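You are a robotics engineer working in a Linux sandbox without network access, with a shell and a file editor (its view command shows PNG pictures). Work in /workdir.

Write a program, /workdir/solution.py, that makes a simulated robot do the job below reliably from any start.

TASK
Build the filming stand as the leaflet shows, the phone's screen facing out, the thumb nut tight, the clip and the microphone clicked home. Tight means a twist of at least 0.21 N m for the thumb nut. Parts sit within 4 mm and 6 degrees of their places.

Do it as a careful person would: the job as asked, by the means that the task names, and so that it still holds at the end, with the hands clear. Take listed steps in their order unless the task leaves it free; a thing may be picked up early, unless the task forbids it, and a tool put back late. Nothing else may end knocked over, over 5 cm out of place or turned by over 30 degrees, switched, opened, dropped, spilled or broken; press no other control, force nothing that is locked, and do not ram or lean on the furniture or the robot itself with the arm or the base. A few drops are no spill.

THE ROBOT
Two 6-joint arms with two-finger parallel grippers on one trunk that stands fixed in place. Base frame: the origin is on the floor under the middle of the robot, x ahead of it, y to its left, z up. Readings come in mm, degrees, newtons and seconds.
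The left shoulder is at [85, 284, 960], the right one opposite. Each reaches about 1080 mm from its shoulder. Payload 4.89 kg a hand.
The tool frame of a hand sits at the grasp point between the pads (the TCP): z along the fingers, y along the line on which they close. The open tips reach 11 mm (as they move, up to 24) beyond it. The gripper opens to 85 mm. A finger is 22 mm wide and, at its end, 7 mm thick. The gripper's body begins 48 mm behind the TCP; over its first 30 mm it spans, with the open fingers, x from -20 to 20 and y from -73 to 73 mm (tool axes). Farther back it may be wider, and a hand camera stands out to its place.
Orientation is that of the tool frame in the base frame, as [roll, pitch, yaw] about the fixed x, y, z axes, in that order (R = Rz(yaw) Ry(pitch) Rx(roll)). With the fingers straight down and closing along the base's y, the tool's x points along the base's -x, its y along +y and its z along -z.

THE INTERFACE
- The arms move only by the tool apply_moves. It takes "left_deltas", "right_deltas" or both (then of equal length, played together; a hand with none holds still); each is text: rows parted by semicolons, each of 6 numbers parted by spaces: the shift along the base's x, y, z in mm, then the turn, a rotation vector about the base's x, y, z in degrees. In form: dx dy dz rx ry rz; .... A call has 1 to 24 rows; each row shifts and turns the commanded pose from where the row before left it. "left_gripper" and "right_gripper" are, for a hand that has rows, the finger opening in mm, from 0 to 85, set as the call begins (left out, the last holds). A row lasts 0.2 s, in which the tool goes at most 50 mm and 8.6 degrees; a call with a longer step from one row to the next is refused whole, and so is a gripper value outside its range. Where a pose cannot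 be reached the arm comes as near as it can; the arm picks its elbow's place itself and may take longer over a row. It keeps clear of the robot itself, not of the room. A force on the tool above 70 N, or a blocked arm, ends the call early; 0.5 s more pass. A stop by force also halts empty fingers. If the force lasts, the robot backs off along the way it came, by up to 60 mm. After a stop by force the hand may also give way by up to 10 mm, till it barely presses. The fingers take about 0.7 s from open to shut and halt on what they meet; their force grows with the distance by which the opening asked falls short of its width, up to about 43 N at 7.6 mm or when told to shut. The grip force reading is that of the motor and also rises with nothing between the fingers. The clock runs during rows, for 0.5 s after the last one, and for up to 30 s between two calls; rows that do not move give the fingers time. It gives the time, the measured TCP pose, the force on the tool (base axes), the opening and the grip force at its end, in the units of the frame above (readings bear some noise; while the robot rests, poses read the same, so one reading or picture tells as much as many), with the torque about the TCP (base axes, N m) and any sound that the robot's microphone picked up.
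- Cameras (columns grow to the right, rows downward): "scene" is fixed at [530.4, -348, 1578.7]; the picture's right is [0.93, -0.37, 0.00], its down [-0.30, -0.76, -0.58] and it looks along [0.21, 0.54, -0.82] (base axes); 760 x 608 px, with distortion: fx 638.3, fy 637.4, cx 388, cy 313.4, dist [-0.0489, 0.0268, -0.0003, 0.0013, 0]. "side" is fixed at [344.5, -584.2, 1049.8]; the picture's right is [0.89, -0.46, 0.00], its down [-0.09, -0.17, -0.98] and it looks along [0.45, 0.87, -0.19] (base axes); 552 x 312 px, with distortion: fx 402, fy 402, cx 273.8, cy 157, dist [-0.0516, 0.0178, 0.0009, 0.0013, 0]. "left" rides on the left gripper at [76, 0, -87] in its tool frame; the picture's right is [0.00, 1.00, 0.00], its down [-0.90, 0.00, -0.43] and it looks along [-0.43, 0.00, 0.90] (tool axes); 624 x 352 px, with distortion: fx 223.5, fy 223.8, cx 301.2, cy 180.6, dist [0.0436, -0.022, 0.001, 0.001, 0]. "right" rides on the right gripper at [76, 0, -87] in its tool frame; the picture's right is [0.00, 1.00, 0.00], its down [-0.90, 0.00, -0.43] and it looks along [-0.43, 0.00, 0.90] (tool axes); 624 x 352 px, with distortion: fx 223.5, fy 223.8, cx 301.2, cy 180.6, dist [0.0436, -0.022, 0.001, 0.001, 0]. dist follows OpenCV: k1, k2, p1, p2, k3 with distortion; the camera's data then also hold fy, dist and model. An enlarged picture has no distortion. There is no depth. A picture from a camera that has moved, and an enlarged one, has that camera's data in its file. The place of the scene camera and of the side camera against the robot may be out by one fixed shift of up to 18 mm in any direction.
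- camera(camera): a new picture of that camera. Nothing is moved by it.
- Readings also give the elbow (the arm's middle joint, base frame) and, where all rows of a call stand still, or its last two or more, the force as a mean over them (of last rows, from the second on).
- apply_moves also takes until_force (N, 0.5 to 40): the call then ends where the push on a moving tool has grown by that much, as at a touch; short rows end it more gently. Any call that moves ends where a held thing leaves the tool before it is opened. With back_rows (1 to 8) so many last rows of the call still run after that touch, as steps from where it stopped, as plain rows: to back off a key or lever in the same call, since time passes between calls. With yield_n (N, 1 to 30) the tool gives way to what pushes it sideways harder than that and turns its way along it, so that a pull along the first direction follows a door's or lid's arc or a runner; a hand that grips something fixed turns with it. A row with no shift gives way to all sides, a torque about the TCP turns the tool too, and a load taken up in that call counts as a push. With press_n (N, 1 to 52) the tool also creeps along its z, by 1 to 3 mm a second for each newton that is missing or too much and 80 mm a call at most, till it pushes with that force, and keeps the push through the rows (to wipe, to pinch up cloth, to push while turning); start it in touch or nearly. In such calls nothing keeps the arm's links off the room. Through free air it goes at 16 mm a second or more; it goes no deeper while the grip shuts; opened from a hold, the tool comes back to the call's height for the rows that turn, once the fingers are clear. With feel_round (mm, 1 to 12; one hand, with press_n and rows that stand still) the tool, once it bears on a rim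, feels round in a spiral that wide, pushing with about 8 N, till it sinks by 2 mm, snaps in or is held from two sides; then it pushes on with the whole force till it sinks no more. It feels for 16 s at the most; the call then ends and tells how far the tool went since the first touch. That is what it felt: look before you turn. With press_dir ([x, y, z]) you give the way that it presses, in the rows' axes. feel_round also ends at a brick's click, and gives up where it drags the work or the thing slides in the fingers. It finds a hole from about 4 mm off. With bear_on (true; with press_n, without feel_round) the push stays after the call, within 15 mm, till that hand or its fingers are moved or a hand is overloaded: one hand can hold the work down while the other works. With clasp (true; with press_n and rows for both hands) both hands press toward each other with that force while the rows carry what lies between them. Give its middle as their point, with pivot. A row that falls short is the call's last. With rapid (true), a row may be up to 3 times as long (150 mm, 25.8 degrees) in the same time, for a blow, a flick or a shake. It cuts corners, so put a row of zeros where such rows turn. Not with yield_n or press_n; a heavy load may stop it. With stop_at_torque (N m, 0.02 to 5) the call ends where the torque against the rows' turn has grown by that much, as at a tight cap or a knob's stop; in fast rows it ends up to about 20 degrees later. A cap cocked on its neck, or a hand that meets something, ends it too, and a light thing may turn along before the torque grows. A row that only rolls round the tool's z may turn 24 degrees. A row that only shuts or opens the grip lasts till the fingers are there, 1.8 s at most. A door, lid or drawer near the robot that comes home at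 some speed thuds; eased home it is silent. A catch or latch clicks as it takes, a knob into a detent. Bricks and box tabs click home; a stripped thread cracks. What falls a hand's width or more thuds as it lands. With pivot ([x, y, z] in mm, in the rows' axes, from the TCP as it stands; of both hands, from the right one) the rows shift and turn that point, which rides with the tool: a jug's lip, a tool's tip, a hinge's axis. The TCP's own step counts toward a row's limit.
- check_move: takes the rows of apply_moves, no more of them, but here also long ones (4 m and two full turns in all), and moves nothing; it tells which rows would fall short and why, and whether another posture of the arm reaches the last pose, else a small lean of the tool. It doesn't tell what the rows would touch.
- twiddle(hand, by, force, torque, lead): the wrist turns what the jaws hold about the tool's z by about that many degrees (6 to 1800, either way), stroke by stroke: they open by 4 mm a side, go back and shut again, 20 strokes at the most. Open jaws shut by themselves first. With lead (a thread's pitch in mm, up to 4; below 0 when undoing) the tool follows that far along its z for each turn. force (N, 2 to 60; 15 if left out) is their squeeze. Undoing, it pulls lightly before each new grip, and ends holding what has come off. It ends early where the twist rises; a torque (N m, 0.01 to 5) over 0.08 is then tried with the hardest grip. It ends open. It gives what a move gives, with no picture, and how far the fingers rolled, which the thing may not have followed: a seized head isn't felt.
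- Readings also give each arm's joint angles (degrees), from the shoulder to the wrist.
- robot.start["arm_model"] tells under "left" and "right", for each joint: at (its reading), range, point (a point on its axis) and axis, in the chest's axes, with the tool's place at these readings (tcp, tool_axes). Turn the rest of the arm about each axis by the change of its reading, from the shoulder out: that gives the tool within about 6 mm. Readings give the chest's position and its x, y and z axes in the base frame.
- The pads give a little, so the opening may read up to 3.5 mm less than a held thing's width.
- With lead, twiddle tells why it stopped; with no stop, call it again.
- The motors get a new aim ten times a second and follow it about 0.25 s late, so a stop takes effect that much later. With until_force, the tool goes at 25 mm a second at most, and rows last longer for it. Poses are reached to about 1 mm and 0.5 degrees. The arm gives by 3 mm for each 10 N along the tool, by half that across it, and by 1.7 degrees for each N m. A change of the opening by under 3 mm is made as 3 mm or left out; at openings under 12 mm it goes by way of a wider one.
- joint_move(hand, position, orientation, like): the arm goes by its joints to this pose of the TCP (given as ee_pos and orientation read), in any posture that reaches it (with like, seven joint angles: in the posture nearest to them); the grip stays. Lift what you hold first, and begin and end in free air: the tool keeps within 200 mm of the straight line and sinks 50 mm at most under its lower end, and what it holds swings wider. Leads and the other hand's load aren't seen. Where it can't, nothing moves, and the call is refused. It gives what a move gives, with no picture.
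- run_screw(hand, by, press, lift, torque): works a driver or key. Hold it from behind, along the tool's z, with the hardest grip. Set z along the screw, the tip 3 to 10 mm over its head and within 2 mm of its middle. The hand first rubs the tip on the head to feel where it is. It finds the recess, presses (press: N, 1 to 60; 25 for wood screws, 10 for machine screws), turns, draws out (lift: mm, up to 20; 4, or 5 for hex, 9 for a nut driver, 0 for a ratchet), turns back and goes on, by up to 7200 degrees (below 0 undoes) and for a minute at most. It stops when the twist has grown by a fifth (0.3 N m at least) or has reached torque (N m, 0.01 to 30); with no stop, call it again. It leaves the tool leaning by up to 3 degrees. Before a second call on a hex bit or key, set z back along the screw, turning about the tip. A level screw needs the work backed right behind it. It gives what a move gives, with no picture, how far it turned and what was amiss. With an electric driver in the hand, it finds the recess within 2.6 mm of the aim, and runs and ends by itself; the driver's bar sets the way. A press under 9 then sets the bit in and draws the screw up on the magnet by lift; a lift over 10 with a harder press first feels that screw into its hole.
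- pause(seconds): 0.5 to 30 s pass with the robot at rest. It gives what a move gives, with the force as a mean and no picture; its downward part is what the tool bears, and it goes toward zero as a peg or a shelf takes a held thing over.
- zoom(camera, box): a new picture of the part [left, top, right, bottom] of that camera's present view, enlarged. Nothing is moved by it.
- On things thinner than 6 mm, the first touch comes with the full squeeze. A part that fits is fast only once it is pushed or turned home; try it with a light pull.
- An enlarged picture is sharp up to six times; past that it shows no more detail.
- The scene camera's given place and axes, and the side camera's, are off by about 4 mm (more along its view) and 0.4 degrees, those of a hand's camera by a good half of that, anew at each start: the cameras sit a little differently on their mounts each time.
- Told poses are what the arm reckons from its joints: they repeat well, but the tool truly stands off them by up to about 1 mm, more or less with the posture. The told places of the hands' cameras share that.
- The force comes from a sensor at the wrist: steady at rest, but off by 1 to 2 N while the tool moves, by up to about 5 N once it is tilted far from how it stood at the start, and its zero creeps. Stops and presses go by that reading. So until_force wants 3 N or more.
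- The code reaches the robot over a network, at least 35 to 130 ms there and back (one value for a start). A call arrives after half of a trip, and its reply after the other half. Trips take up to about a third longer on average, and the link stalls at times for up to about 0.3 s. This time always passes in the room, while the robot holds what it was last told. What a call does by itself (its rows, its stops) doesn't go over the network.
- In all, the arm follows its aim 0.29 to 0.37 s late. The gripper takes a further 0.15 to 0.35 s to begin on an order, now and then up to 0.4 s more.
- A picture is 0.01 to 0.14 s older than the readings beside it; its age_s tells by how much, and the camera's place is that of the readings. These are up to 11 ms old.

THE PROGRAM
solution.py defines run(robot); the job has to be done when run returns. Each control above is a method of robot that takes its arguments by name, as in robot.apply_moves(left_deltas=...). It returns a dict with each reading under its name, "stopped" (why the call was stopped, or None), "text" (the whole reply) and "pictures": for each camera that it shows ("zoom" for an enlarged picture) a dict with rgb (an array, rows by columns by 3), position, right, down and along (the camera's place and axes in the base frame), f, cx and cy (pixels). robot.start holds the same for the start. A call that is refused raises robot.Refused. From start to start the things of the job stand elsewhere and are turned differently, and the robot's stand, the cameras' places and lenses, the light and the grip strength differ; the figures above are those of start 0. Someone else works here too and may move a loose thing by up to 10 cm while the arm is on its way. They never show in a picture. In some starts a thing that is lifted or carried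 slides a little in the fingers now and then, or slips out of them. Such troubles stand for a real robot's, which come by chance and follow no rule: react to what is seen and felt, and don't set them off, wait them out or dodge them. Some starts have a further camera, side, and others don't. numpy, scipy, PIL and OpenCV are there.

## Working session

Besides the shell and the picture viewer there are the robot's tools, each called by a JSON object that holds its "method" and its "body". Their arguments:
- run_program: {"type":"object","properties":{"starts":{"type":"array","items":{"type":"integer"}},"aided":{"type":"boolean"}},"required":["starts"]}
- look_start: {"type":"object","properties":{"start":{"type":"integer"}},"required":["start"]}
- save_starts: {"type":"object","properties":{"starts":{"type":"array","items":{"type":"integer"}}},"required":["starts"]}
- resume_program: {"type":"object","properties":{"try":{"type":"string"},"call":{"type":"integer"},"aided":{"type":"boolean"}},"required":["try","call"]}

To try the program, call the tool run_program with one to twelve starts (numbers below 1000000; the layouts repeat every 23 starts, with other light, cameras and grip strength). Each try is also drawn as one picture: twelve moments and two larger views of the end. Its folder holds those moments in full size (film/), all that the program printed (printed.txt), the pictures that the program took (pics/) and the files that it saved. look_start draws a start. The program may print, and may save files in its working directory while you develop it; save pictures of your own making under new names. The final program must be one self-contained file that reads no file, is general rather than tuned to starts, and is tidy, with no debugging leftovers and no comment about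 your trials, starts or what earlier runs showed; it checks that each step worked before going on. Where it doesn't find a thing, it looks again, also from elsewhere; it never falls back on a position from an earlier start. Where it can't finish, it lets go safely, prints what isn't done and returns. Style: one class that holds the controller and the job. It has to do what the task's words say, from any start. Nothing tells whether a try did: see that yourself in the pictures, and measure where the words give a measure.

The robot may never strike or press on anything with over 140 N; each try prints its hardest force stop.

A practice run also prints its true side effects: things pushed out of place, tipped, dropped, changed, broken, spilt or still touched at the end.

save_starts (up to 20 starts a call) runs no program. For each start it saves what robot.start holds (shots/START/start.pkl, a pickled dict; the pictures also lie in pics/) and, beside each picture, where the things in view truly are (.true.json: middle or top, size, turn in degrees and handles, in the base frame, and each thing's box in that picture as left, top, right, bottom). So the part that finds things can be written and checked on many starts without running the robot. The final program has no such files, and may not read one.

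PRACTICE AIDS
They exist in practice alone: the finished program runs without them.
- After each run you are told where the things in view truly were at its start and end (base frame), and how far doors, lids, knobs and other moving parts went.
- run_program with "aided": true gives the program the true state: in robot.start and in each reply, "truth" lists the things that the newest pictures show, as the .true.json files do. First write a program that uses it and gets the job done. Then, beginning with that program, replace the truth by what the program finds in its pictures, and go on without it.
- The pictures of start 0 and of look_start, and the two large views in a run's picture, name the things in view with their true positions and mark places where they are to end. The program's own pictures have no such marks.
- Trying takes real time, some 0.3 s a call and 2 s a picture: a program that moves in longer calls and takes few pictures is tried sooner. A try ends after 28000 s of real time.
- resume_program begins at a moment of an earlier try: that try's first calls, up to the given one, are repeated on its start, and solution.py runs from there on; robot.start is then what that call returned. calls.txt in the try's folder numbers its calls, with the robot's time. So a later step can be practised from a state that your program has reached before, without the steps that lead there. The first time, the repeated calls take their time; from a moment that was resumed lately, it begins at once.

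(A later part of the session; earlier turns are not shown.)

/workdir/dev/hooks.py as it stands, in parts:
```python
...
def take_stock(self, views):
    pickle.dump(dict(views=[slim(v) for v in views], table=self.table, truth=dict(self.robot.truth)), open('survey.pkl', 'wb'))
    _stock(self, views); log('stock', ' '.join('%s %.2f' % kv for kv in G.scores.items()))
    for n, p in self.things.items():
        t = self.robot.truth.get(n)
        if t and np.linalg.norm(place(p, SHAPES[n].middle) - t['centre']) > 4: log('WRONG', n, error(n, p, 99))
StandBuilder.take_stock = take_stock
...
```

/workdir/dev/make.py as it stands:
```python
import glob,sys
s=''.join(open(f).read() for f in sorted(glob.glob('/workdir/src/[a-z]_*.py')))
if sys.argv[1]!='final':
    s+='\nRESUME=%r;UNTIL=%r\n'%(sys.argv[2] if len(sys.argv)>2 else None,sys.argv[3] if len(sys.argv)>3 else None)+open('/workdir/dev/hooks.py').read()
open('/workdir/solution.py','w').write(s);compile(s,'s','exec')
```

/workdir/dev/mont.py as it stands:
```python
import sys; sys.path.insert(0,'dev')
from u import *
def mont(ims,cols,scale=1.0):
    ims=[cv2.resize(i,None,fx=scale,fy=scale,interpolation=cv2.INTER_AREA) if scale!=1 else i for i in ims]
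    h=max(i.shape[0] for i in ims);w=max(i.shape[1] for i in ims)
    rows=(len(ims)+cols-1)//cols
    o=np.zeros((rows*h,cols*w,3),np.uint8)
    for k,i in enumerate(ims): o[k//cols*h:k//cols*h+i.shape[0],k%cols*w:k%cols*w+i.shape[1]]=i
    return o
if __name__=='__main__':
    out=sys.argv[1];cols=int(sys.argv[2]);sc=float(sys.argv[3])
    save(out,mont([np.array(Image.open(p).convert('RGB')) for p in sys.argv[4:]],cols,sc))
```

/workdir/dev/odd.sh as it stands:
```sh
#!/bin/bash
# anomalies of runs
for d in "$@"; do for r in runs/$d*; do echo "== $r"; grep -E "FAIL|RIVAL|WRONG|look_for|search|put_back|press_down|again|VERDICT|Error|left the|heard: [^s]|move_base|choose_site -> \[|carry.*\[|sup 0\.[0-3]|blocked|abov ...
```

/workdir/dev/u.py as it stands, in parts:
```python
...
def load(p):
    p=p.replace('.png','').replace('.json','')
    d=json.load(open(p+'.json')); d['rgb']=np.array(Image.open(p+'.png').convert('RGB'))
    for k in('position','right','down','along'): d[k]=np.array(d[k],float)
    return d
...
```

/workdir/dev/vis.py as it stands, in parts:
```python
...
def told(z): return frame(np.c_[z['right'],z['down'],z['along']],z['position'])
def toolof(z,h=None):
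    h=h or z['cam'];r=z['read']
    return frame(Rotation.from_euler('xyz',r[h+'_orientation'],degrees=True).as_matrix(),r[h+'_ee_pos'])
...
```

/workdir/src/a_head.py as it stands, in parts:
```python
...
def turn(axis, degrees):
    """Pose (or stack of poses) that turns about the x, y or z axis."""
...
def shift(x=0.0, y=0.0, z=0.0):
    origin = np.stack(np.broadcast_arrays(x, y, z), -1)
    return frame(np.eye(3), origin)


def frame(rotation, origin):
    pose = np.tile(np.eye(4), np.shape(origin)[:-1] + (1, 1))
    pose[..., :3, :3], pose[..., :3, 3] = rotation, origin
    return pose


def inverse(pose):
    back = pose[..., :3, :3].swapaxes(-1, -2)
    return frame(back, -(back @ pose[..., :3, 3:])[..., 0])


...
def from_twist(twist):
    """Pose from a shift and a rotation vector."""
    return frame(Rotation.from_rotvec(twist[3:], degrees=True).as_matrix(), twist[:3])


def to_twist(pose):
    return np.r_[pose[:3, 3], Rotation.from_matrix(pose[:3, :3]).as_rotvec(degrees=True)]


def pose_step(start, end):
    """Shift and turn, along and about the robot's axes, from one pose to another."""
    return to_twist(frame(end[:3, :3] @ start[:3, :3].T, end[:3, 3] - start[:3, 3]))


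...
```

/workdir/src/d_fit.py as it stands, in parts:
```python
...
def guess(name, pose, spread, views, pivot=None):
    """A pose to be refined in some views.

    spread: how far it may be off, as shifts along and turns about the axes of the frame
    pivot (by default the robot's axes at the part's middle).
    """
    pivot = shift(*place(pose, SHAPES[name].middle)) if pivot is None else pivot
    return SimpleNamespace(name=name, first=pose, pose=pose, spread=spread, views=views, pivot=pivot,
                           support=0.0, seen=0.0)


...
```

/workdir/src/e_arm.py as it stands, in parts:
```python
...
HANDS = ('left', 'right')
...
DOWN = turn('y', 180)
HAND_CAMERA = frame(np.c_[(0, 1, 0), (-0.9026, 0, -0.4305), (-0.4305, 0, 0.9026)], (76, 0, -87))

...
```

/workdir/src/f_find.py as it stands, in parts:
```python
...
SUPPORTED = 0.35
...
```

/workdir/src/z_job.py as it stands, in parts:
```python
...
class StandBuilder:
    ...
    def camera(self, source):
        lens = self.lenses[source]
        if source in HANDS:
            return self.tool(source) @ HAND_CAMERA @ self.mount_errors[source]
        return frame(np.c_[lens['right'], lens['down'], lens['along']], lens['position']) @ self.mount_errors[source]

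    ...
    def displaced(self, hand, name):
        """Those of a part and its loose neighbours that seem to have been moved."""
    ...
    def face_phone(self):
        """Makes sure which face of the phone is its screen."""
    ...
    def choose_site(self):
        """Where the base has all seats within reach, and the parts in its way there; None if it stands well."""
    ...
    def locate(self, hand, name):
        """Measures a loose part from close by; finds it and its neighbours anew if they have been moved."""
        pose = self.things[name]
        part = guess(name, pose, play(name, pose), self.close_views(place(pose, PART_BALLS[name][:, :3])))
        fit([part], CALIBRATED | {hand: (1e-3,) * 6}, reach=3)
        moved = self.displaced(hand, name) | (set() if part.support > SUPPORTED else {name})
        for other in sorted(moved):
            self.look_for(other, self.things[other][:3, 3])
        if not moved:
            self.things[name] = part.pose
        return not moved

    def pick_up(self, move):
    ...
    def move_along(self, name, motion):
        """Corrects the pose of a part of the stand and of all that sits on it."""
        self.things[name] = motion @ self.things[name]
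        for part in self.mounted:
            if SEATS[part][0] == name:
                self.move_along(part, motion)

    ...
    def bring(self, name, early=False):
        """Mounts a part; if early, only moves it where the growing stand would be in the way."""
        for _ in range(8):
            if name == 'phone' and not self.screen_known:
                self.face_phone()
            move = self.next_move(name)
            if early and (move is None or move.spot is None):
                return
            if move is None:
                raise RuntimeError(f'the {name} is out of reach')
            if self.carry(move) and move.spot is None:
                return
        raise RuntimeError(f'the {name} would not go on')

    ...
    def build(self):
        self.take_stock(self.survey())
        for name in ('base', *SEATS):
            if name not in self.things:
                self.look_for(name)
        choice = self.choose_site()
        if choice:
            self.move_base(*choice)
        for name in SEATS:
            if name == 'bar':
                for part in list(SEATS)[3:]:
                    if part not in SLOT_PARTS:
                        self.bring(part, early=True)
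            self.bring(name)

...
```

View /workdir/runs/019_start3/film.png

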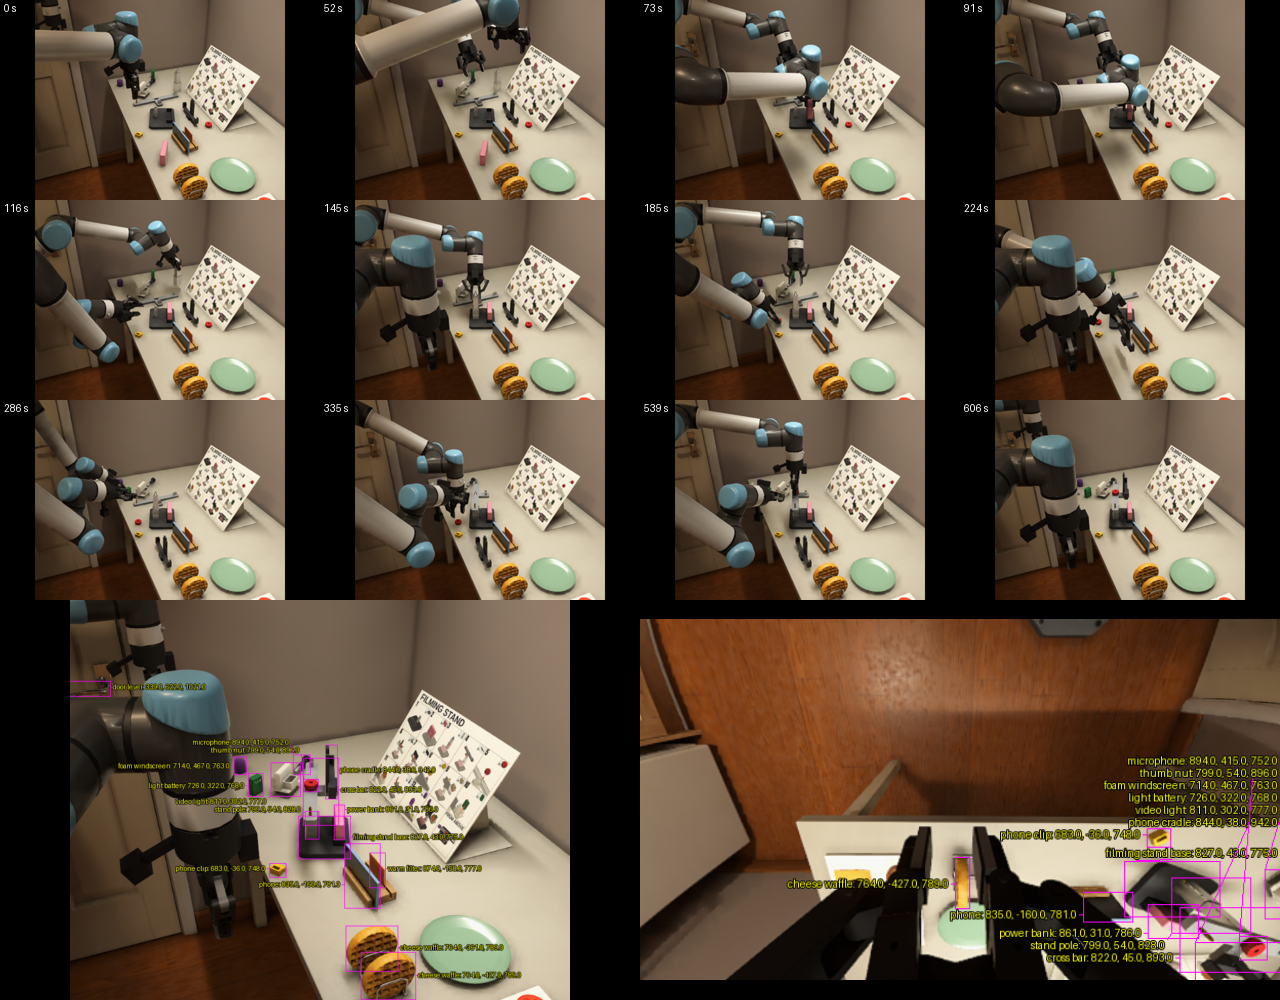

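```bash
cd /workdir; grep -h -B3 "look_for filter" runs/019_start[02]/log.txt | cut -c1-150; grep -h "check " runs/019_start*/log.txt | awk '{print $5,$7,$9,$11,$13}' | sort | awk '{a[$1]=a[$1]" | "$2" "$3" "$5} END{for(k in a)print k,a[k]}'; grep -h -E "heard|ease" runs/019_start*/log.txt | cut -c1-100; cd dev; python - <<'EOF'
from vis import *
for n in range(12):
    s=pickle.load(open(f'/workdir/shots/{n}/start.pkl','rb'))
    print(n,[to_twist(inverse(toolof({'read':s},h)@HAND_CAMERA)@told(s['pictures'][h])).round(1) for h in HANDS][1],end='; ')
EOF
```

```text
 412  840  746  carry <filter right #21 seat>
 419  852  761   fit41 filter lrs sup 0.80/170 [-1.6 -0.6  0.  -0.8  1.2 -0.2]  err [-1.6 -1.  -1.8] yaw -0.2 tilt 2.8/3
 421  854  761   check filter old 0.53 new 0.83 merit 0.56 d 13
 421  854  761   look_for filter [ 840.1 -150.8  744.3]
--
 356  776  663  carry <filter right #24 seat>
 362  785  674   fit39 filter lrs sup 0.70/173 [-0.3 -0.9  0.   0.1 -0.7  0.4]  err [-0.7 -0.8 -1.7] yaw 0.9 tilt 4.1/3
 364  786  674   check filter old 0.53 new 0.76 merit 0.63 d 4
 364  786  674   look_for filter [ 416.8 -701.5  744.4]
light  | 0.42 0.61 11 | 0.68 0.67 0 | 0.70 0.71 0
clip  | 0.65 0.66 0 | 0.67 0.67 0 | 0.71 0.71 0
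battery  | 0.66 0.77 0 | 0.71 0.71 3 | 0.78 0.78 0 | 0.83 0.83 1
cradle  | 0.61 0.61 1 | 0.65 0.67 0 | 0.67 0.70 2 | 0.72 0.72 0 | 0.72 0.72 0
pole  | 0.56 0.55 0 | 0.61 0.62 1 | 0.63 0.63 0 | 0.63 0.63 0
nut  | 0.73 0.77 2 | 0.75 0.74 1 | 0.76 0.76 0 | 0.76 0.78 1 | 0.79 0.79 0 | 0.79 0.80 0 | 0.80 0.78 1
base  | 0.80 0.80 0
bank  | 0.69 0.69 0 | 0.71 0.70 1 | 0.71 0.71 0 | 0.76 0.76 1
phone  | 0.60 0.70 27 | 0.62 0.62 1 | 0.64 0.73 12
mic  | 0.53 0.53 1 | 0.70 0.70 1 | 0.72 0.72 1
foam  | 0.64 0.64 0 | 0.75 0.75 0 | 0.79 0.79 1
filter  | 0.41 0.46 5 | 0.53 0.76 4 | 0.53 0.83 13
bar  | 0.68 0.67 1 | 0.70 0.69 0 | 0.71 0.71 1 | 0.75 0.75 0
 341  731  652   >> apply_moves nudge heard: snap
 341  731  653   ease [ 0.   0.  18.6] h 0.0
 499  979  871   >> apply_moves nudge heard: snap
 499  979  872   ease [ 1.3 -6.6 24.7] h -2.4
 299  654  577   >> apply_moves nudge heard: snap
 299  654  578   ease [-0.4  0.8 19.2] h 0.4
 451  908  789   ease [ 8.3 -5.9 26.7] h -6.1
 454  914  793   ease [-0.3 -0.8  5.4] h -5.3
 474  952  817    >> apply_moves nudge heard: snap
 474  952  818    ease [11.  -6.5 34.5] 
 266  623  536   >> apply_moves nudge heard: snap
 266  623  537   ease [-3.  -0.1 23.9] h 0.5
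 349  766  657   ease [ 0.5 -0.5  6.3] h -0.2
 437  904  770   >> apply_moves nudge heard: snap
 437  904  771   ease [-0.6  5.3 19.3] h -1.6
0 [ 0.9 -0.2  1.2 -0.   0.1 -0. ]; 1 [ 1.1  0.4  1.7 -0.  -0.  -0.1]; 2 [ 0.4  0.3  1.4  0.1 -0.   0.1]; 3 [-0.5 -1.3  0.7  0.  -0.1  0. ]; 4 [ 0.7 -0.   1.4 -0.   0.  -0. ]; 5 [ 0.7 -0.3  1.3  0.1 -0.1 -0.1]; 6 [-0.5  0.5  1.2 -0.   0.   0. ]; 7 [-0.3  0.3  1.4 -0.  -0.   0. ]; 8 [ 0.6  0.2  1.   0.1  0.1 -0.1]; 9 [-0.5 -0.8  1.  -0.  -0.   0.1]; 10 [-0.4  0.4  1.5  0.   0.1  0. ]; 11 [ 0.6 -0.9  0.8  0.  -0.1 -0. ]; 
```

```bash
cd /workdir; python - <<'EOF'
def sub(p,*pairs):
    s=open(p).read()
    for a,b in pairs:
        assert s.count(a)==1,(a,s.count(a)); s=s.replace(a,b)
    open(p,'w').write(s)
sub('src/a_head.py',('''def pose_step(''','''def rigid(pose):
    """A pose rid of rounding errors."""
    return from_twist(to_twist(pose))


def pose_step('''))
sub('src/e_arm.py',("frame(np.c_[(0, 1, 0), (-0.9026, 0, -0.4305), (-0.4305, 0, 0.9026)], (76, 0, -87))","shift(76, 0, -87) @ turn('y', -25.5) @ turn('z', 90)"))
sub('src/d_fit.py',("first=pose, pose=pose, spread=spread, views=views, pivot=pivot,","first=rigid(pose), pose=pose, spread=spread, views=views, pivot=rigid(pivot),"))
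sub('src/z_job.py',("        self.things[name] = motion @ self.things[name]","        self.things[name] = rigid(motion @ self.things[name])"),
("""        return frame(np.c_[lens['right'], lens['down'], lens['along']], lens['position']) @ self.mount_errors[source]""",
"""        told = frame(np.c_[lens['right'], lens['down'], lens['along']], lens['position'])
        return rigid(told) @ self.mount_errors[source]"""),
("""        choice = self.choose_site()""","""        self.face_phone()
        choice = self.choose_site()"""),
("""        moved = self.displaced(hand, name) | (set() if part.support > SUPPORTED else {name})
""","""        self.things[name] = part.pose
        moved = self.displaced(hand, name) | (set() if part.support > SUPPORTED else {name})
"""),("""        if not moved:
            self.things[name] = part.pose
""",""))
EOF
cat > dev/ed.py <<'EOF'
def sub(p,*pairs):
    p='/workdir/src/'+p+'.py' if '/' not in p else p
    s=open(p).read()
    for a,b in pairs:
        assert s.count(a)==1,(a,s.count(a)); s=s.replace(a,b)
    open(p,'w').write(s)
EOF
sed -i "s/if t and np.linalg.norm(place(p, SHAPES\[n\].middle) - t\['centre'\]) > 4/if t and n != 'leaflet' and np.linalg.norm(place(p, SHAPES[n].middle) - t['centre']) > 4/" dev/hooks.py
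python dev/make.py dev
```

```text
(no output)
```

{"method": "run_program", "body": {"starts": [3,4,5,6,8,9,10,11], "aided": true}}

```text
start 3: the program ran to its end; ended at 1060 s after 601 calls; force stops 0; side effects: none; picture: runs/020_start3/film.png
truly, at the start (base frame, mm): filming stand base middle [827.0, 43.0, 775.0], turned 69.0 degrees; power bank middle [738.0, -211.0, 770.0], turned -120.0 degrees; stand pole middle [1015.0, 283.0, 812.0], turned 17.0 degrees; cross bar middle [862.0, 198.0, 757.0], turned 1.0 degrees; phone cradle middle [963.0, 5.0, 794.0], turned -92.0 degrees; phone middle [835.0, -160.0, 781.0], turned -87.0 degrees; video light middle [811.0, 302.0, 777.0], turned -134.0 degrees; light battery middle [937.0, 497.0, 768.0], turned 79.0 degrees; warm filter middle [874.0, -158.0, 777.0], turned -87.0 degrees; foam windscreen middle [714.0, 467.0, 763.0], turned -10.0 degrees; thumb nut middle [1016.0, -89.0, 748.0], turned 179.0 degrees; phone clip middle [683.0, -36.0, 748.0], turned 128.0 degrees; microphone middle [894.0, 415.0, 752.0], turned -136.0 degrees; door lever middle [339.0, 622.0, 1021.0], turned to -0.0 degrees (shut 0.0, open 40.0); slotted wooden rest middle [855.0, -159.0, 751.0], turned -87.0 degrees; cheese waffle middle [764.0, -361.0, 789.0]
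truly, at the end (base frame, mm): filming stand base middle [818.0, 54.0, 775.0], turned 69.0 degrees; power bank middle [852.0, 41.0, 786.0], turned -111.0 degrees; stand pole middle [790.0, 65.0, 828.0], turned 69.0 degrees; cross bar middle [813.0, 56.0, 893.0], turned 68.0 degrees; phone cradle middle [835.0, 47.0, 942.0], turned 68.0 degrees; phone middle [835.0, 48.0, 947.0], turned 68.0 degrees; video light middle [830.0, 172.0, 925.0], turned 68.0 degrees; light battery middle [818.0, 177.0, 938.0], turned -113.0 degrees; warm filter middle [850.0, 163.0, 941.0], turned -112.0 degrees; foam windscreen middle [748.0, -42.0, 966.0], turned -54.0 degrees; thumb nut middle [790.0, 65.0, 897.0], turned 168.0 degrees; phone clip middle [832.0, 49.0, 991.0], turned 68.0 degrees; microphone middle [748.0, -41.0, 931.0], turned 155.0 degrees; cheese waffle middle [764.0, -427.0, 789.0]; cheese waffle middle [764.0, -361.0, 789.0]; waffle stand middle [765.0, -395.0, 766.0], turned -90.0 degrees
truly, parts that move: door lever turns from 0 (shut) to 40 (open) degrees: -0 at the start, -0 to -0 on the way, -0 at the end
mounted 12 calls 601 real 1228 cpu 134

start 4: the program ran to its end; ended at 225 s after 131 calls; force stops 0; side effects: none; picture: runs/020_start4/film.png
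truly, at the start (base frame, mm): filming stand base middle [804.0, 112.0, 775.0], turned 9.0 degrees; power bank middle [730.0, -171.0, 770.0], turned 70.0 degrees; stand pole middle [887.0, 448.0, 812.0], turned -130.0 degrees; cross bar middle [778.0, 273.0, 757.0], turned -6.0 degrees; phone cradle middle [905.0, -201.0, 794.0], turned 180.0 degrees; phone middle [812.0, -67.0, 781.0], turned -80.0 degrees; video light middle [777.0, 491.0, 777.0], turned 1.0 degrees; light battery middle [817.0, 410.0, 768.0], turned 90.0 degrees; warm filter middle [850.0, -60.0, 777.0], turned -80.0 degrees; foam windscreen middle [950.0, 306.0, 763.0], turned 1.0 degrees; thumb nut middle [960.0, -23.0, 748.0], turned 100.0 degrees; phone clip middle [681.0, 40.0, 748.0], turned 90.0 degrees; microphone middle [650.0, 404.0, 752.0], turned -1.0 degrees; door lever middle [289.0, 672.0, 1021.0], turned to -0.0 degrees (shut 0.0, open 40.0); cheese waffle middle [714.0, -311.0, 789.0]; slotted wooden rest middle [832.0, -64.0, 751.0], turned -80.0 degrees
truly, at the end (base frame, mm): filming stand base middle [804.0, 112.0, 775.0], turned 9.0 degrees; power bank middle [811.0, 76.0, 786.0], turned -170.0 degrees; stand pole middle [827.0, 238.0, 768.0], turned -171.0 degrees; cross bar middle [778.0, 273.0, 757.0], turned -6.0 degrees; phone cradle middle [905.0, -201.0, 794.0], turned 180.0 degrees; phone middle [812.0, -67.0, 781.0], turned -80.0 degrees; video light middle [777.0, 491.0, 777.0], turned 1.0 degrees; light battery middle [817.0, 410.0, 768.0], turned 90.0 degrees; warm filter middle [850.0, -60.0, 777.0], turned -80.0 degrees; foam windscreen middle [950.0, 306.0, 763.0], turned 1.0 degrees; thumb nut middle [960.0, -23.0, 748.0], turned 100.0 degrees;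 phone clip middle [681.0, 40.0, 748.0], turned 90.0 degrees; microphone middle [650.0, 404.0, 752.0], turned -1.0 degrees; door lever middle [289.0, 672.0, 1021.0], turned to -0.0 degrees (shut 0.0, open 40.0)
truly, parts that move: door lever turns from 0 (shut) to 40 (open) degrees: -0 at the start, -0 to -0 on the way, -0 at the end
Stopped: the pole is nowhere to be seen. Not mounted: pole, bar, nut, cradle, phone, clip, light, battery, filter, mic, foam
mounted 1 calls 131 real 378 cpu 104

start 5: the program ran to its end; ended at 843 s after 484 calls; force stops 0; side effects: none; picture: runs/020_start5/film.png
truly, at the start (base frame, mm): filming stand base middle [848.0, 72.0, 775.0], turned -87.0 degrees; power bank middle [715.0, 121.0, 770.0], turned -171.0 degrees; stand pole middle [860.0, 372.0, 812.0], turned -1.0 degrees; cross bar middle [842.0, 241.0, 757.0], turned 1.0 degrees; phone cradle middle [1022.0, -146.0, 794.0], turned 19.0 degrees; phone middle [684.0, -117.0, 781.0], turned -82.0 degrees; video light middle [696.0, 471.0, 777.0], turned -27.0 degrees; light battery middle [783.0, -70.0, 768.0], turned 42.0 degrees; warm filter middle [722.0, -111.0, 777.0], turned -82.0 degrees; foam windscreen middle [859.0, 454.0, 763.0], turned 67.0 degrees; thumb nut middle [964.0, 55.0, 748.0], turned 92.0 degrees; phone clip middle [686.0, 376.0, 748.0], turned -143.0 degrees; microphone middle [768.0, 362.0, 752.0], turned -164.0 degrees; door lever middle [289.0, 672.0, 1021.0], turned to -0.0 degrees (shut 0.0, open 40.0); slotted wooden rest middle [704.0, -114.0, 751.0], turned -82.0 degrees; cheese waffle middle [714.0, -311.0, 789.0]
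truly, at the end (base frame, mm): filming stand base middle [838.0, 82.0, 775.0], turned -88.0 degrees; power bank middle [803.0, 80.0, 786.0], turned 92.0 degrees; stand pole middle [868.0, 83.0, 828.0], turned -88.0 degrees; cross bar middle [843.0, 82.0, 893.0], turned -88.0 degrees; phone cradle middle [819.0, 80.0, 942.0], turned -88.0 degrees; phone middle [819.0, 80.0, 947.0], turned -89.0 degrees; video light middle [873.0, -32.0, 924.0], turned -88.0 degrees; light battery middle [886.0, -32.0, 937.0], turned 91.0 degrees; warm filter middle [851.0, -33.0, 940.0], turned 92.0 degrees; foam windscreen middle [859.0, 454.0, 763.0], turned 67.0 degrees; thumb nut middle [867.0, 82.0, 897.0], turned 143.0 degrees; phone clip middle [823.0, 80.0, 991.0], turned -88.0 degrees; microphone middle [768.0, 362.0, 752.0], turned -164.0 degrees; door lever middle [289.0, 672.0, 1021.0], turned to -0.0 degrees (shut 0.0, open 40.0)
truly, parts that move: door lever turns from 0 (shut) to 40 (open) degrees: -0 at the start, -0 to -0 on the way, -0 at the end
Stopped: the filter is out of reach. Not mounted: filter, mic, foam
mounted 9 calls 484 real 1021 cpu 111

start 6: the program did not end by itself; ended at 25 s after 33 calls; force stops 0; side effects: none; picture: runs/020_start6/film.png
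truly, at the start (base frame, mm): filming stand base middle [815.0, 53.0, 775.0], turned 96.0 degrees; power bank middle [659.0, -224.0, 770.0], turned -122.0 degrees; stand pole middle [940.0, 356.0, 812.0], turned 3.0 degrees; cross bar middle [858.0, 225.0, 757.0], turned 0.0 degrees; phone cradle middle [1007.0, -111.0, 794.0], turned 82.0 degrees; phone middle [749.0, -136.0, 781.0], turned -92.0 degrees; video light middle [741.0, 433.0, 777.0], turned 131.0 degrees; light battery middle [709.0, 520.0, 768.0], turned 139.0 degrees; warm filter middle [787.0, -138.0, 777.0], turned -92.0 degrees; foam windscreen middle [673.0, 12.0, 763.0], turned -67.0 degrees; thumb nut middle [876.0, 321.0, 748.0], turned -134.0 degrees; phone clip middle [936.0, -23.0, 748.0], turned 40.0 degrees; microphone middle [917.0, 485.0, 752.0], turned -177.0 degrees; door lever middle [289.0, 672.0, 1021.0], turned to -0.0 degrees (shut 0.0, open 40.0); slotted wooden rest middle [769.0, -137.0, 751.0], turned -92.0 degrees; cheese waffle middle [714.0, -311.0, 789.0]
truly, at the end (base frame, mm): filming stand base middle [815.0, 53.0, 775.0], turned 96.0 degrees; power bank middle [659.0, -224.0, 770.0], turned -122.0 degrees; stand pole middle [940.0, 356.0, 812.0], turned 3.0 degrees; cross bar middle [858.0, 225.0, 757.0], turned 0.0 degrees; phone cradle middle [1007.0, -111.0, 794.0], turned 82.0 degrees; phone middle [749.0, -136.0, 781.0], turned -92.0 degrees; video light middle [741.0, 433.0, 777.0], turned 131.0 degrees; light battery middle [709.0, 520.0, 768.0], turned 139.0 degrees; warm filter middle [787.0, -138.0, 777.0], turned -92.0 degrees; foam windscreen middle [673.0, 12.0, 763.0], turned -67.0 degrees; thumb nut middle [876.0, 321.0, 748.0], turned -134.0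 degrees; phone clip middle [936.0, -23.0, 748.0], turned 40.0 degrees; microphone middle [917.0, 485.0, 752.0], turned -177.0 degrees; slotted wooden rest middle [769.0, -137.0, 751.0], turned -92.0 degrees; cheese waffle middle [714.0, -311.0, 789.0]
truly, parts that move: door lever turns from 0 (shut) to 40 (open) degrees: -0 at the start, -0 to -0 on the way, -0 at the end

start 8: the program did not end by itself; ended at 21 s after 33 calls; force stops 0; side effects: none; picture: runs/020_start8/film.png
truly, at the start (base frame, mm): filming stand base middle [902.0, 109.0, 775.0], turned -91.0 degrees; power bank middle [883.0, -51.0, 770.0], turned -53.0 degrees; stand pole middle [1035.0, 119.0, 812.0], turned -158.0 degrees; cross bar middle [889.0, 260.0, 757.0], turned 0.0 degrees; phone cradle middle [1001.0, -167.0, 794.0], turned 166.0 degrees; phone middle [749.0, -142.0, 781.0], turned -77.0 degrees; video light middle [779.0, 363.0, 777.0], turned 139.0 degrees; light battery middle [1074.0, 487.0, 768.0], turned -167.0 degrees; warm filter middle [786.0, -133.0, 777.0], turned -77.0 degrees; foam windscreen middle [913.0, 484.0, 763.0], turned -54.0 degrees; thumb nut middle [762.0, 19.0, 748.0], turned 2.0 degrees; phone clip middle [697.0, 342.0, 748.0], turned -96.0 degrees; microphone middle [714.0, 481.0, 752.0], turned 155.0 degrees; door lever middle [339.0, 672.0, 1021.0], turned to -0.0 degrees (shut 0.0, open 40.0); slotted wooden rest middle [768.0, -138.0, 751.0], turned -77.0 degrees; cheese waffle middle [764.0, -311.0, 789.0]
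truly, at the end (base frame, mm): filming stand base middle [902.0, 109.0, 775.0], turned -91.0 degrees; power bank middle [883.0, -51.0, 770.0], turned -53.0 degrees; stand pole middle [1035.0, 119.0, 812.0], turned -158.0 degrees; cross bar middle [889.0, 260.0, 757.0], turned 0.0 degrees; phone cradle middle [1001.0, -167.0, 794.0], turned 166.0 degrees; phone middle [749.0, -142.0, 781.0], turned -77.0 degrees; video light middle [779.0, 363.0, 777.0], turned 139.0 degrees; light battery middle [1074.0, 487.0, 768.0], turned -167.0 degrees; warm filter middle [786.0, -133.0, 777.0], turned -77.0 degrees; foam windscreen middle [913.0, 484.0, 763.0], turned -54.0 degrees; thumb nut middle [762.0, 19.0, 748.0], turned 2.0 degrees; phone clip middle [697.0, 342.0, 748.0], turned -96.0 degrees; microphone middle [714.0, 481.0, 752.0], turned 155.0 degrees; slotted wooden rest middle [768.0, -138.0, 751.0], turned -77.0 degrees; cheese waffle middle [764.0, -311.0, 789.0]
truly, parts that move: door lever turns from 0 (shut) to 40 (open) degrees: -0 at the start, -0 to -0 on the way, -0 at the end

start 9: the program ran to its end; ended at 162 s after 104 calls; force stops 0; side effects: none; picture: runs/020_start9/film.png
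truly, at the start (base frame, mm): filming stand base middle [646.0, -382.0, 775.0], turned -138.0 degrees; power bank middle [443.0, -499.0, 770.0], turned 123.0 degrees; stand pole middle [1032.0, -226.0, 812.0], turned 25.0 degrees; cross bar middle [860.0, -339.0, 757.0], turned 141.0 degrees; phone cradle middle [678.0, -659.0, 794.0], turned 64.0 degrees; phone middle [486.0, -592.0, 781.0], turned -128.0 degrees; video light middle [946.0, -63.0, 777.0], turned 168.0 degrees; light battery middle [698.0, -506.0, 768.0], turned -173.0 degrees; warm filter middle [516.0, -616.0, 777.0], turned -128.0 degrees; foam windscreen middle [911.0, -198.0, 763.0], turned -60.0 degrees; thumb nut middle [833.0, -481.0, 748.0], turned -131.0 degrees; phone clip middle [543.0, -344.0, 748.0], turned 75.0 degrees; microphone middle [749.0, -422.0, 752.0], turned -156.0 degrees; slotted wooden rest middle [502.0, -604.0, 751.0], turned -128.0 degrees; cheese waffle middle [356.0, -654.0, 789.0]; door lever middle [750.0, 342.0, 1021.0], turned to -0.0 degrees (shut 0.0, open 40.0)
truly, at the end (base frame, mm): filming stand base middle [646.0, -382.0, 775.0], turned -138.0 degrees; power bank middle [622.0, -355.0, 786.0], turned 42.0 degrees; stand pole middle [1085.0, -103.0, 755.0], turned 68.0 degrees; cross bar middle [860.0, -339.0, 757.0], turned 141.0 degrees; phone cradle middle [678.0, -659.0, 794.0], turned 64.0 degrees; phone middle [486.0, -592.0, 781.0], turned -128.0 degrees; video light middle [946.0, -63.0, 777.0], turned 168.0 degrees; light battery middle [698.0, -506.0, 768.0], turned -173.0 degrees; warm filter middle [516.0, -616.0, 777.0], turned -128.0 degrees; foam windscreen middle [911.0, -198.0, 763.0], turned -60.0 degrees; thumb nut middle [833.0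, -481.0, 748.0], turned -131.0 degrees; phone clip middle [543.0, -344.0, 748.0], turned 75.0 degrees; microphone middle [749.0, -422.0, 752.0], turned -156.0 degrees; door middle [546.0, 546.0, 999.0], turned to 0.0 degrees (shut 0.0, open 100.0); door lever middle [750.0, 342.0, 1021.0], turned to -0.0 degrees (shut 0.0, open 40.0)
truly, parts that move: door lever turns from 0 (shut) to 40 (open) degrees: -0 at the start, -0 to -0 on the way, -0 at the end; door turns from 0 (shut) to 100 (open) degrees: 0 at the start, 0 to 0 on the way, 0 at the end
Stopped: the pole is out of reach. Not mounted: pole, bar, nut, cradle, phone, clip, light, battery, filter, mic, foam
mounted 1 calls 104 real 287 cpu 62

start 10: the program ran to its end; ended at 125 s after 87 calls; force stops 0; side effects: none; picture: runs/020_start10/film.png
truly, at the start (base frame, mm): filming stand base middle [515.0, -587.0, 775.0], turned 131.0 degrees; power bank middle [514.0, -849.0, 770.0], turned 31.0 degrees; stand pole middle [901.0, -409.0, 812.0], turned 81.0 degrees; cross bar middle [648.0, -427.0, 757.0], turned -15.0 degrees; phone cradle middle [465.0, -804.0, 794.0], turned -143.0 degrees; phone middle [369.0, -746.0, 781.0], turned -131.0 degrees; video light middle [926.0, -263.0, 777.0], turned 141.0 degrees; light battery middle [815.0, -552.0, 768.0], turned -152.0 degrees; warm filter middle [398.0, -771.0, 777.0], turned -131.0 degrees; foam windscreen middle [854.0, -349.0, 763.0], turned -89.0 degrees; thumb nut middle [372.0, -651.0, 748.0], turned 82.0 degrees; phone clip middle [696.0, -715.0, 748.0], turned -9.0 degrees; microphone middle [792.0, -160.0, 752.0], turned 66.0 degrees; cheese waffle middle [168.0, -842.0, 789.0]; cheese waffle middle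 [214.0, -796.0, 789.0]; poached egg middle [154.0, -1013.0, 759.0], turned -135.0 degrees
truly, at the end (base frame, mm): filming stand base middle [515.0, -587.0, 775.0], turned 131.0 degrees; power bank middle [514.0, -849.0, 770.0], turned 31.0 degrees; stand pole middle [901.0, -409.0, 812.0], turned 81.0 degrees; cross bar middle [648.0, -427.0, 757.0], turned -15.0 degrees; phone cradle middle [465.0, -804.0, 794.0], turned -143.0 degrees; phone middle [369.0, -746.0, 781.0], turned -131.0 degrees; video light middle [926.0, -263.0, 777.0], turned 141.0 degrees; light battery middle [815.0, -552.0, 768.0], turned -152.0 degrees; warm filter middle [398.0, -771.0, 777.0], turned -131.0 degrees; foam windscreen middle [854.0, -349.0, 763.0], turned -89.0 degrees; thumb nut middle [372.0, -651.0, 748.0], turned 82.0 degrees; phone clip middle [696.0, -715.0, 748.0], turned -9.0 degrees; microphone middle [792.0, -160.0, 752.0], turned 66.0 degrees; door middle [404.0, 404.0, 999.0], turned to 0.0 degrees (shut 0.0, open 100.0); door lever middle [609.0, 200.0, 1021.0], turned to -0.0 degrees (shut 0.0, open 40.0)
truly, parts that move: door lever turns from 0 (shut) to 40 (open) degrees: -0 at the start, -0 to -0 on the way, -0 at the end; door turns from 0 (shut) to 100 (open) degrees: 0 at the start, 0 to 0 on the way, 0 at the end
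Stopped: the filter is nowhere to be seen. Not mounted: bank, pole, bar, nut, cradle, phone, clip, light, battery, filter, mic, foam
mounted 0 calls 87 real 253 cpu 61

start 11: the program ran to its end; ended at 1103 s after 623 calls; force stops 0; side effects: none; picture: runs/020_start11/film.png
truly, at the start (base frame, mm): filming stand base middle [865.0, 64.0, 775.0], turned -93.0 degrees; power bank middle [1012.0, 110.0, 770.0], turned 81.0 degrees; stand pole middle [797.0, 470.0, 812.0], turned 84.0 degrees; cross bar middle [859.0, 241.0, 757.0], turned 174.0 degrees; phone cradle middle [962.0, -119.0, 794.0], turned -99.0 degrees; phone middle [788.0, -172.0, 781.0], turned -75.0 degrees; video light middle [939.0, 392.0, 777.0], turned -121.0 degrees; light battery middle [859.0, 433.0, 768.0], turned 37.0 degrees; warm filter middle [825.0, -162.0, 777.0], turned -75.0 degrees; foam windscreen middle [717.0, 455.0, 763.0], turned -58.0 degrees; thumb nut middle [1017.0, 27.0, 748.0], turned -176.0 degrees; phone clip middle [757.0, 392.0, 748.0], turned -115.0 degrees; microphone middle [851.0, 348.0, 752.0], turned -84.0 degrees; door lever middle [339.0, 672.0, 1021.0], turned to -0.0 degrees (shut 0.0, open 40.0); slotted wooden rest middle [807.0, -167.0, 751.0], turned -75.0 degrees; cheese waffle middle [764.0, -311.0, 789.0]
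truly, at the end (base frame, mm): filming stand base middle [824.0, 85.0, 775.0], turned -93.0 degrees; power bank middle [789.0, 87.0, 786.0], turned -93.0 degrees; stand pole middle [854.0, 83.0, 828.0], turned -93.0 degrees; cross bar middle [829.0, 84.0, 893.0], turned -93.0 degrees; phone cradle middle [805.0, 85.0, 942.0], turned -93.0 degrees; phone middle [805.0, 85.0, 947.0], turned -93.0 degrees; video light middle [849.0, -31.0, 925.0], turned -93.0 degrees; light battery middle [863.0, -31.0, 938.0], turned -93.0 degrees; warm filter middle [828.0, -29.0, 941.0], turned -93.0 degrees; foam windscreen middle [859.0, 196.0, 966.0], turned -145.0 degrees; thumb nut middle [853.0, 82.0, 897.0], turned -82.0 degrees; phone clip middle [809.0, 85.0, 991.0], turned -92.0 degrees; microphone middle [860.0, 196.0, 931.0], turned 146.0 degrees; cheese waffle middle [764.0, -377.0, 789.0]; door lever middle [339.0, 672.0, 1021.0], turned to -0.0 degrees (shut 0.0, open 40.0); cheese waffle middle [764.0, -311.0, 789.0]
truly, parts that move: door lever turns from 0 (shut) to 40 (open) degrees: -0 at the start, -0 to -0 on the way, -0 at the end
mounted 12 calls 623 real 1262 cpu 136
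```

```bash
cd /workdir; dev/odd.sh 020
```

```text
== runs/020_start10
  33  154   24 look_for phone
  43  187   61  search1 phone 0.41 (array([ 750.8, -113.6,  740.7]), 'err [407.6 608.2 -39.4] yaw -2.2 tilt 88.4/0') [369.0, -746.0, 781.0]
  48  199   70  search2 phone 0.43 (array([ 797.6, -159.7,  742.2]), 'err [403.6 611.2 -41. ] yaw 176.1 tilt 93.6/0') [369.0, -746.0, 781.0]
  53  212   80  search3 phone 0.46 (array([ 748. , -109. ,  737.9]), 'err [403.9 611.9 -41.8] yaw -4.2 tilt 87.9/0') [369.0, -746.0, 781.0]
  53  212   80 look_for filter
  63  221   90  search4 filter 0.18 (array([ 863.5, -766.6,  741.4]), 'err [490.5  22.5 -35.6] yaw 76.8 tilt 90.0/3') [398.0, -771.0, 777.0]
  68  226   94  search5 filter 0.34 (array([ 358.9, -768.4,  742.9]), 'err [-15.6 -17.3 -36.2] yaw 0.6 tilt 93.9/3') [398.0, -771.0, 777.0]
  73  232  100  search6 filter 0.34 (array([ 358.9, -768.4,  742.9]), 'err [-15.6 -17.3 -36.2] yaw 0.6 tilt 93.9/3') [398.0, -771.0, 777.0]
  78  237  105  search7 filter 0.34 (array([ 358.9, -768.4,  742.9]), 'err [-15.6 -17.3 -36.2] yaw 0.6 tilt 93.9/3') [398.0, -771.0, 777.0]
  83  243  110  search8 filter 0.34 (array([ 176.6, -795.8,  741.7]), 'err [-192.1  -14.9  -35.6] yaw 59.8 tilt 90.6/3') [398.0, -771.0, 777.0]
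  87  253  125 VERDICT bank 287 pole 454 bar 253 nut 196 cradle 280 phone 286 clip 326 light 589 battery 443 filter 311 mic 605 foam 491
== runs/020_start11
  34  193   54  choose_site -> [2] 
  34  193   54 move_base [824.6  84.6 739.9] 
  34  193   54  carry <base left #11 [824.6  84.6]>
  75  267  141   fit4 bank lrs sup 0.80/349 [ 3.8  0.2  8.2 -0.1 -1.1  0.1] RIVAL err [-0.2  0.5  0.7] yaw 0.4 tilt 1.3/1
 123  337  208 carry <nut left #31 [718.5 301.8]>
 204  444  321   fit18 nut lrs sup 0.58/219 [-0.2  0.3 -2.1 -0.1 -0.1  0. ] RIVAL err [ 0.9 -0.  -0.2] yaw -0.0 tilt 0.1/0
 382  883  736   FAIL reach left -> False 
 382  883  736   FAIL come_over <battery left #22 seat> -> False 
 382  883  736   FAIL put_on <battery left #22 seat> -> False 
 382  883  736   put_back <battery left #22 seat>
 392  897  750  FAIL carry -> False 
 406  914  771   FAIL reach left -> False 
 406  914  771   FAIL come_over <battery left #23 seat> -> False 
 406  914  771   FAIL put_on <battery left #23 seat> -> False 
 406  914  771   put_back <battery left #23 seat>
 420  931  788  FAIL carry -> False 
 435  949  811   FAIL reach left -> False 
 435  949  811   FAIL come_over <battery left #22 seat> -> False 
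 435  949  811   FAIL put_on <battery left #22 seat> -> False 
 435  949  811   put_back <battery left #22 seat>
 447  964  826  FAIL carry -> False 
 458  979  844   FAIL reach left -> False 
 458  979  844   FAIL come_over <battery left #23 seat> -> False 
 458  979  844   FAIL put_on <battery left #23 seat> -> False 
 458  979  844   put_back <battery left #23 seat>
 467  990  856  FAIL carry -> False 
 467  991  856  carry <battery left #27 [768.5 -48.7]>
 515 1058  934   fit49 battery lr sup 0.80/106 [ 2.5  0.8  2.2  0.1 -2.6 -0.3] RIVAL err [0.3 1.2 1. ] yaw 0.1 tilt 2.8/2
 603 1212 1070   >> grip stopped in row 4 (left hand): the held thing left the tool
 623 1262 1103 VERDICT bank 1 pole 0 bar 1 nut 2 cradle 1 phone 1 clip 2 light 1 battery 1 filter 1 mic 2 foam 2
== runs/020_start3
  34  201   52  choose_site -> [2] 
  34  201   52 move_base [816.9  53.6 740.1] 
  34  201   52  carry <base left #12 [816.9  53.6]>
 123  338  198 carry <nut right #29 [ 720.3 -116.7]>
 154  377  245 carry <cradle right #40 [ 772.4 -234. ]>
 175  407  275 carry <battery left #114 [740.5 359.4]>
 485 1032  890   look_for filter [ 875.4 -157.6  744.8]
 495 1040  897    search47 filter 0.47 (array([ 873.5, -157.6,  745.7]), 'err [ 0.2  0.7 -0.4] yaw 0.5 tilt 1.3/3') [874.0, -158.0, 777.0]
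 495 1040  897   FAIL locate right -> False 
 495 1040  897   FAIL pick_up <filter right #30 seat> -> False 
 495 1040  897  FAIL carry -> False 
 579 1177 1024   >> grip stopped in row 4 (left hand): the held thing left the tool
 601 1228 1060 VERDICT bank 0 pole 0 bar 0 nut 1 cradle 1 phone 1 clip 1 light 1 battery 2 filter 2 mic 2 foam 1
== runs/020_start4
  85  262  125   >> follow stopped in row 6 (left hand): the held thing left the tool
  86  266  131   FAIL come_over <pole left #16 seat> -> False 
  86  266  131   FAIL put_on <pole left #16 seat> -> False 
  88  269  135   look_for pole [846.  150.6 967.6]
  98  284  142    search6 pole 0.40 (array([837.4, 154.7, 757.1]), 'err [ -0.3 -12.1 -11.9] yaw -0.5 tilt 90.8/94') [827.0, 238.0, 768.0]
 103  298  152    search7 pole 0.34 (array([ 910.6, -501.4,  760. ]), 'err [  11.6 -742.2   -8.6] yaw -53.1 tilt 90.5/94') [827.0, 238.0, 768.0]
 108  312  163    search8 pole 0.40 (array([838.4, 167.9, 751.8]), 'err [ -0.5   0.9 -12.7] yaw 0.4 tilt 87.2/94') [827.0, 238.0, 768.0]
 113  326  175    search9 pole 0.36 (array([ 763.5, -314.3,  756.7]), 'err [ -74.4 -623.5  -11.2] yaw -17.7 tilt 89.9/94') [827.0, 238.0, 768.0]
 118  340  186    search10 pole 0.40 (array([838.6, 159.3, 753.1]), 'err [  0.7  -7.6 -13.9] yaw -0.3 tilt 89.2/94') [827.0, 238.0, 768.0]
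 123  355  198    search11 pole 0.39 (array([840.3, 157.4, 756.2]), 'err [  1.6  -9.5 -13.1] yaw 0.3 tilt 91.1/94') [827.0, 238.0, 768.0]
 128  369  208    search12 pole 0.33 (array([842. , 150.4, 760.9]), 'err [  2.7 -16.8 -10.1] yaw 0.9 tilt 92.4/94') [827.0, 238.0, 768.0]
 131  378  225 VERDICT bank 1 pole 117 bar 208 nut 274 cradle 344 phone 231 clip 279 light 387 battery 305 filter 266 mic 334 foam 379
== runs/020_start5
  35  187   55  choose_site -> [2] 
  35  187   55 move_base [838.5  81.8 740. ] 
  35  187   55  carry <base left #12 [838.5  81.8]>
 131  319  186 carry <nut right #29 [723.4 171.4]>
 158  362  233 carry <cradle right #8 [ 860.6 -145.5]>
 382  852  703   fit36 light lrs sup 0.60/1303 [ 0.8  0.4  5.  -0.1  4.9  0.1] RIVAL err [2.1 1.8 0.5] yaw -0.4 tilt 4.9/5
 420  905  752   fit40 light lrs sup 0.50/939 [-1.6 -2.2 -0.8  0.  -0.  -1.3] RIVAL err [-0.2  0.3  1. ] yaw 0.1 tilt 0.5/0
 454  956  797   fit44 filter lrs sup 0.87/155 [-2.6  0.2 -3.1  0.1  0.1  0.3] RIVAL err [0.2 0.5 2.5] yaw -0.3 tilt 0.2/0
 464  980  811   fit46 filter lr sup 0.62/131 [ 2.6  0.9  6.3  1.8 -1.2  0.6] RIVAL err [-1.7 -1.   7.5] yaw -1.0 tilt 2.5/3
 464  980  811   press_down <filter right #29 seat>
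 481 1013  834   FAIL secure <filter right #29 seat> -> False 
 481 1013  834  FAIL carry -> False 
 484 1021  843 VERDICT bank 1 pole 0 bar 1 nut 2 cradle 2 phone 2 clip 2 light 1 battery 2 filter 2 mic 261 foam 327
== runs/020_start6
== runs/020_start8
== runs/020_start9
  88  257  130   >> follow stopped in row 4 (right hand): the held thing left the tool
  88  257  131   FAIL travel right -> False 
  88  257  131   FAIL reach right -> False 
  88  257  131   FAIL come_over <pole right #23 seat> -> False 
  88  257  131   FAIL put_on <pole right #23 seat> -> False 
  90  259  135   look_for pole [1027.  -228.7  997.3]
 100  273  142    search6 pole 0.67 (array([1017.3,  -77.7,  761.4]), 'err [-0.8 -1.   1.7] yaw 0.5 tilt 93.7/94') [1085.0, -103.0, 755.0]
 100  273  142  FAIL carry -> False 
 104  287  162 VERDICT bank 0 pole 521 bar 255 nut 236 cradle 329 phone 315 clip 261 light 574 battery 200 filter 227 mic 201 foam 289
```

```bash
cd /workdir; free -m; nproc; for s in 6 8; do echo "== $s"; cat runs/020_start$s/printed.txt; cut -c1-250 runs/020_start$s/log.txt; tail -n 2 runs/020_start$s/calls.txt; ls runs/020_start$s; done; for s in 10 4 9; do head -n 2 runs/020_start$s/log.txt | cut -c1-250; done; grep -A14 "bring pole" runs/020_start4/log.txt | cut -c1-170;  grep -A10 "bring pole" runs/020_start9/log.txt | cut -c1-170
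```

```text
               total        used        free      shared  buff/cache   available
Mem:            3984         336        3706          13         130        3648
Swap:              0           0           0
2
== 6
32 25.3 s zoom
33 25.4 s zoom
calls.txt
film
film.png
log.txt
pics
printed.txt
solution.py
survey.pkl
== 8
32 21.2 s zoom
33 21.3 s zoom
calls.txt
film
film.png
log.txt
pics
printed.txt
solution.py
survey.pkl
  33  154   24 stock leaflet 0.62 base 0.57 bar 0.55 rest 0.32 phone 0.00 filter 0.00 bank 0.54 cradle 0.53 battery 0.71 foam 0.70 nut 0.59 clip 0.49 mic 0.62 light 0.53 pole 0.52
  33  154   24 look_for phone
  33  170   20 stock leaflet 0.69 base 0.71 bar 0.66 rest 0.41 phone 0.52 filter 0.39 bank 0.52 cradle 0.64 battery 0.75 foam 0.78 nut 0.72 clip 0.59 mic 0.64 light 0.61 pole 0.62
  33  170   20 face_phone
  32  159   20 stock leaflet 0.63 base 0.76 bar 0.62 rest 0.46 phone 0.57 filter 0.52 bank 0.66 cradle 0.63 battery 0.80 foam 0.78 nut 0.64 clip 0.62 mic 0.63 light 0.58 pole 0.57
  32  159   20 face_phone
  68  242  103 bring pole
  68  242  103  carry <pole left #16 seat>
  74  250  111   fit5 pole lrs sup 0.63/1005 [-1.1  1.4  0.   0.   0.   0.1]  err [-0.4  2.2  0.1] yaw -0.2 tilt 0.0/0
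  76  252  111   check pole old 0.61 new 0.65 merit 0.55 d 1
  85  262  125   >> apply_moves follow stopped in row 6 (left hand): the held thing left the tool; the commanded pose is now the measured one
  85  262  127    pick_up <pole left #16 seat> -> True F [ 0.6 -0.6 -0.7] w 12.0/43
  86  266  131   FAIL come_over <pole left #16 seat> -> False 
  86  266  131   FAIL put_on <pole left #16 seat> -> False 
  88  269  135   look_for pole [846.  150.6 967.6]
  98  284  142    search6 pole 0.40 (array([837.4, 154.7, 757.1]), 'err [ -0.3 -12.1 -11.9] yaw -0.5 tilt 90.8/94') [827.0, 238.0, 768.0]
 103  298  152    search7 pole 0.34 (array([ 910.6, -501.4,  760. ]), 'err [  11.6 -742.2   -8.6] yaw -53.1 tilt 90.5/94') [827.0, 238.0, 768.0]
 108  312  163    search8 pole 0.40 (array([838.4, 167.9, 751.8]), 'err [ -0.5   0.9 -12.7] yaw 0.4 tilt 87.2/94') [827.0, 238.0, 768.0]
 113  326  175    search9 pole 0.36 (array([ 763.5, -314.3,  756.7]), 'err [ -74.4 -623.5  -11.2] yaw -17.7 tilt 89.9/94') [827.0, 238.0, 768.0]
 118  340  186    search10 pole 0.40 (array([838.6, 159.3, 753.1]), 'err [  0.7  -7.6 -13.9] yaw -0.3 tilt 89.2/94') [827.0, 238.0, 768.0]
 123  355  198    search11 pole 0.39 (array([840.3, 157.4, 756.2]), 'err [  1.6  -9.5 -13.1] yaw 0.3 tilt 91.1/94') [827.0, 238.0, 768.0]
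  73  236  106 bring pole
  73  236  106  carry <pole right #23 seat>
  79  246  118   fit5 pole rs sup 0.64/648 [ 1.6  1.1  0.  -0.   0.   0.7]  err [1.4 0.9 0.1] yaw -0.1 tilt 0.1/0
  81  247  118   check pole old 0.68 new 0.65 merit 0.59 d 1
  87  255  130    pick_up <pole right #23 seat> -> True F [ 0.8  0.3 -0.4] w 24.1/39
  88  257  130   >> apply_moves follow stopped in row 4 (right hand): the held thing left the tool; the commanded pose is now the measured one
  88  257  131   FAIL travel right -> False 
  88  257  131   FAIL reach right -> False 
  88  257  131   FAIL come_over <pole right #23 seat> -> False 
  88  257  131   FAIL put_on <pole right #23 seat> -> False 
  90  259  135   look_for pole [1027.  -228.7  997.3]
```

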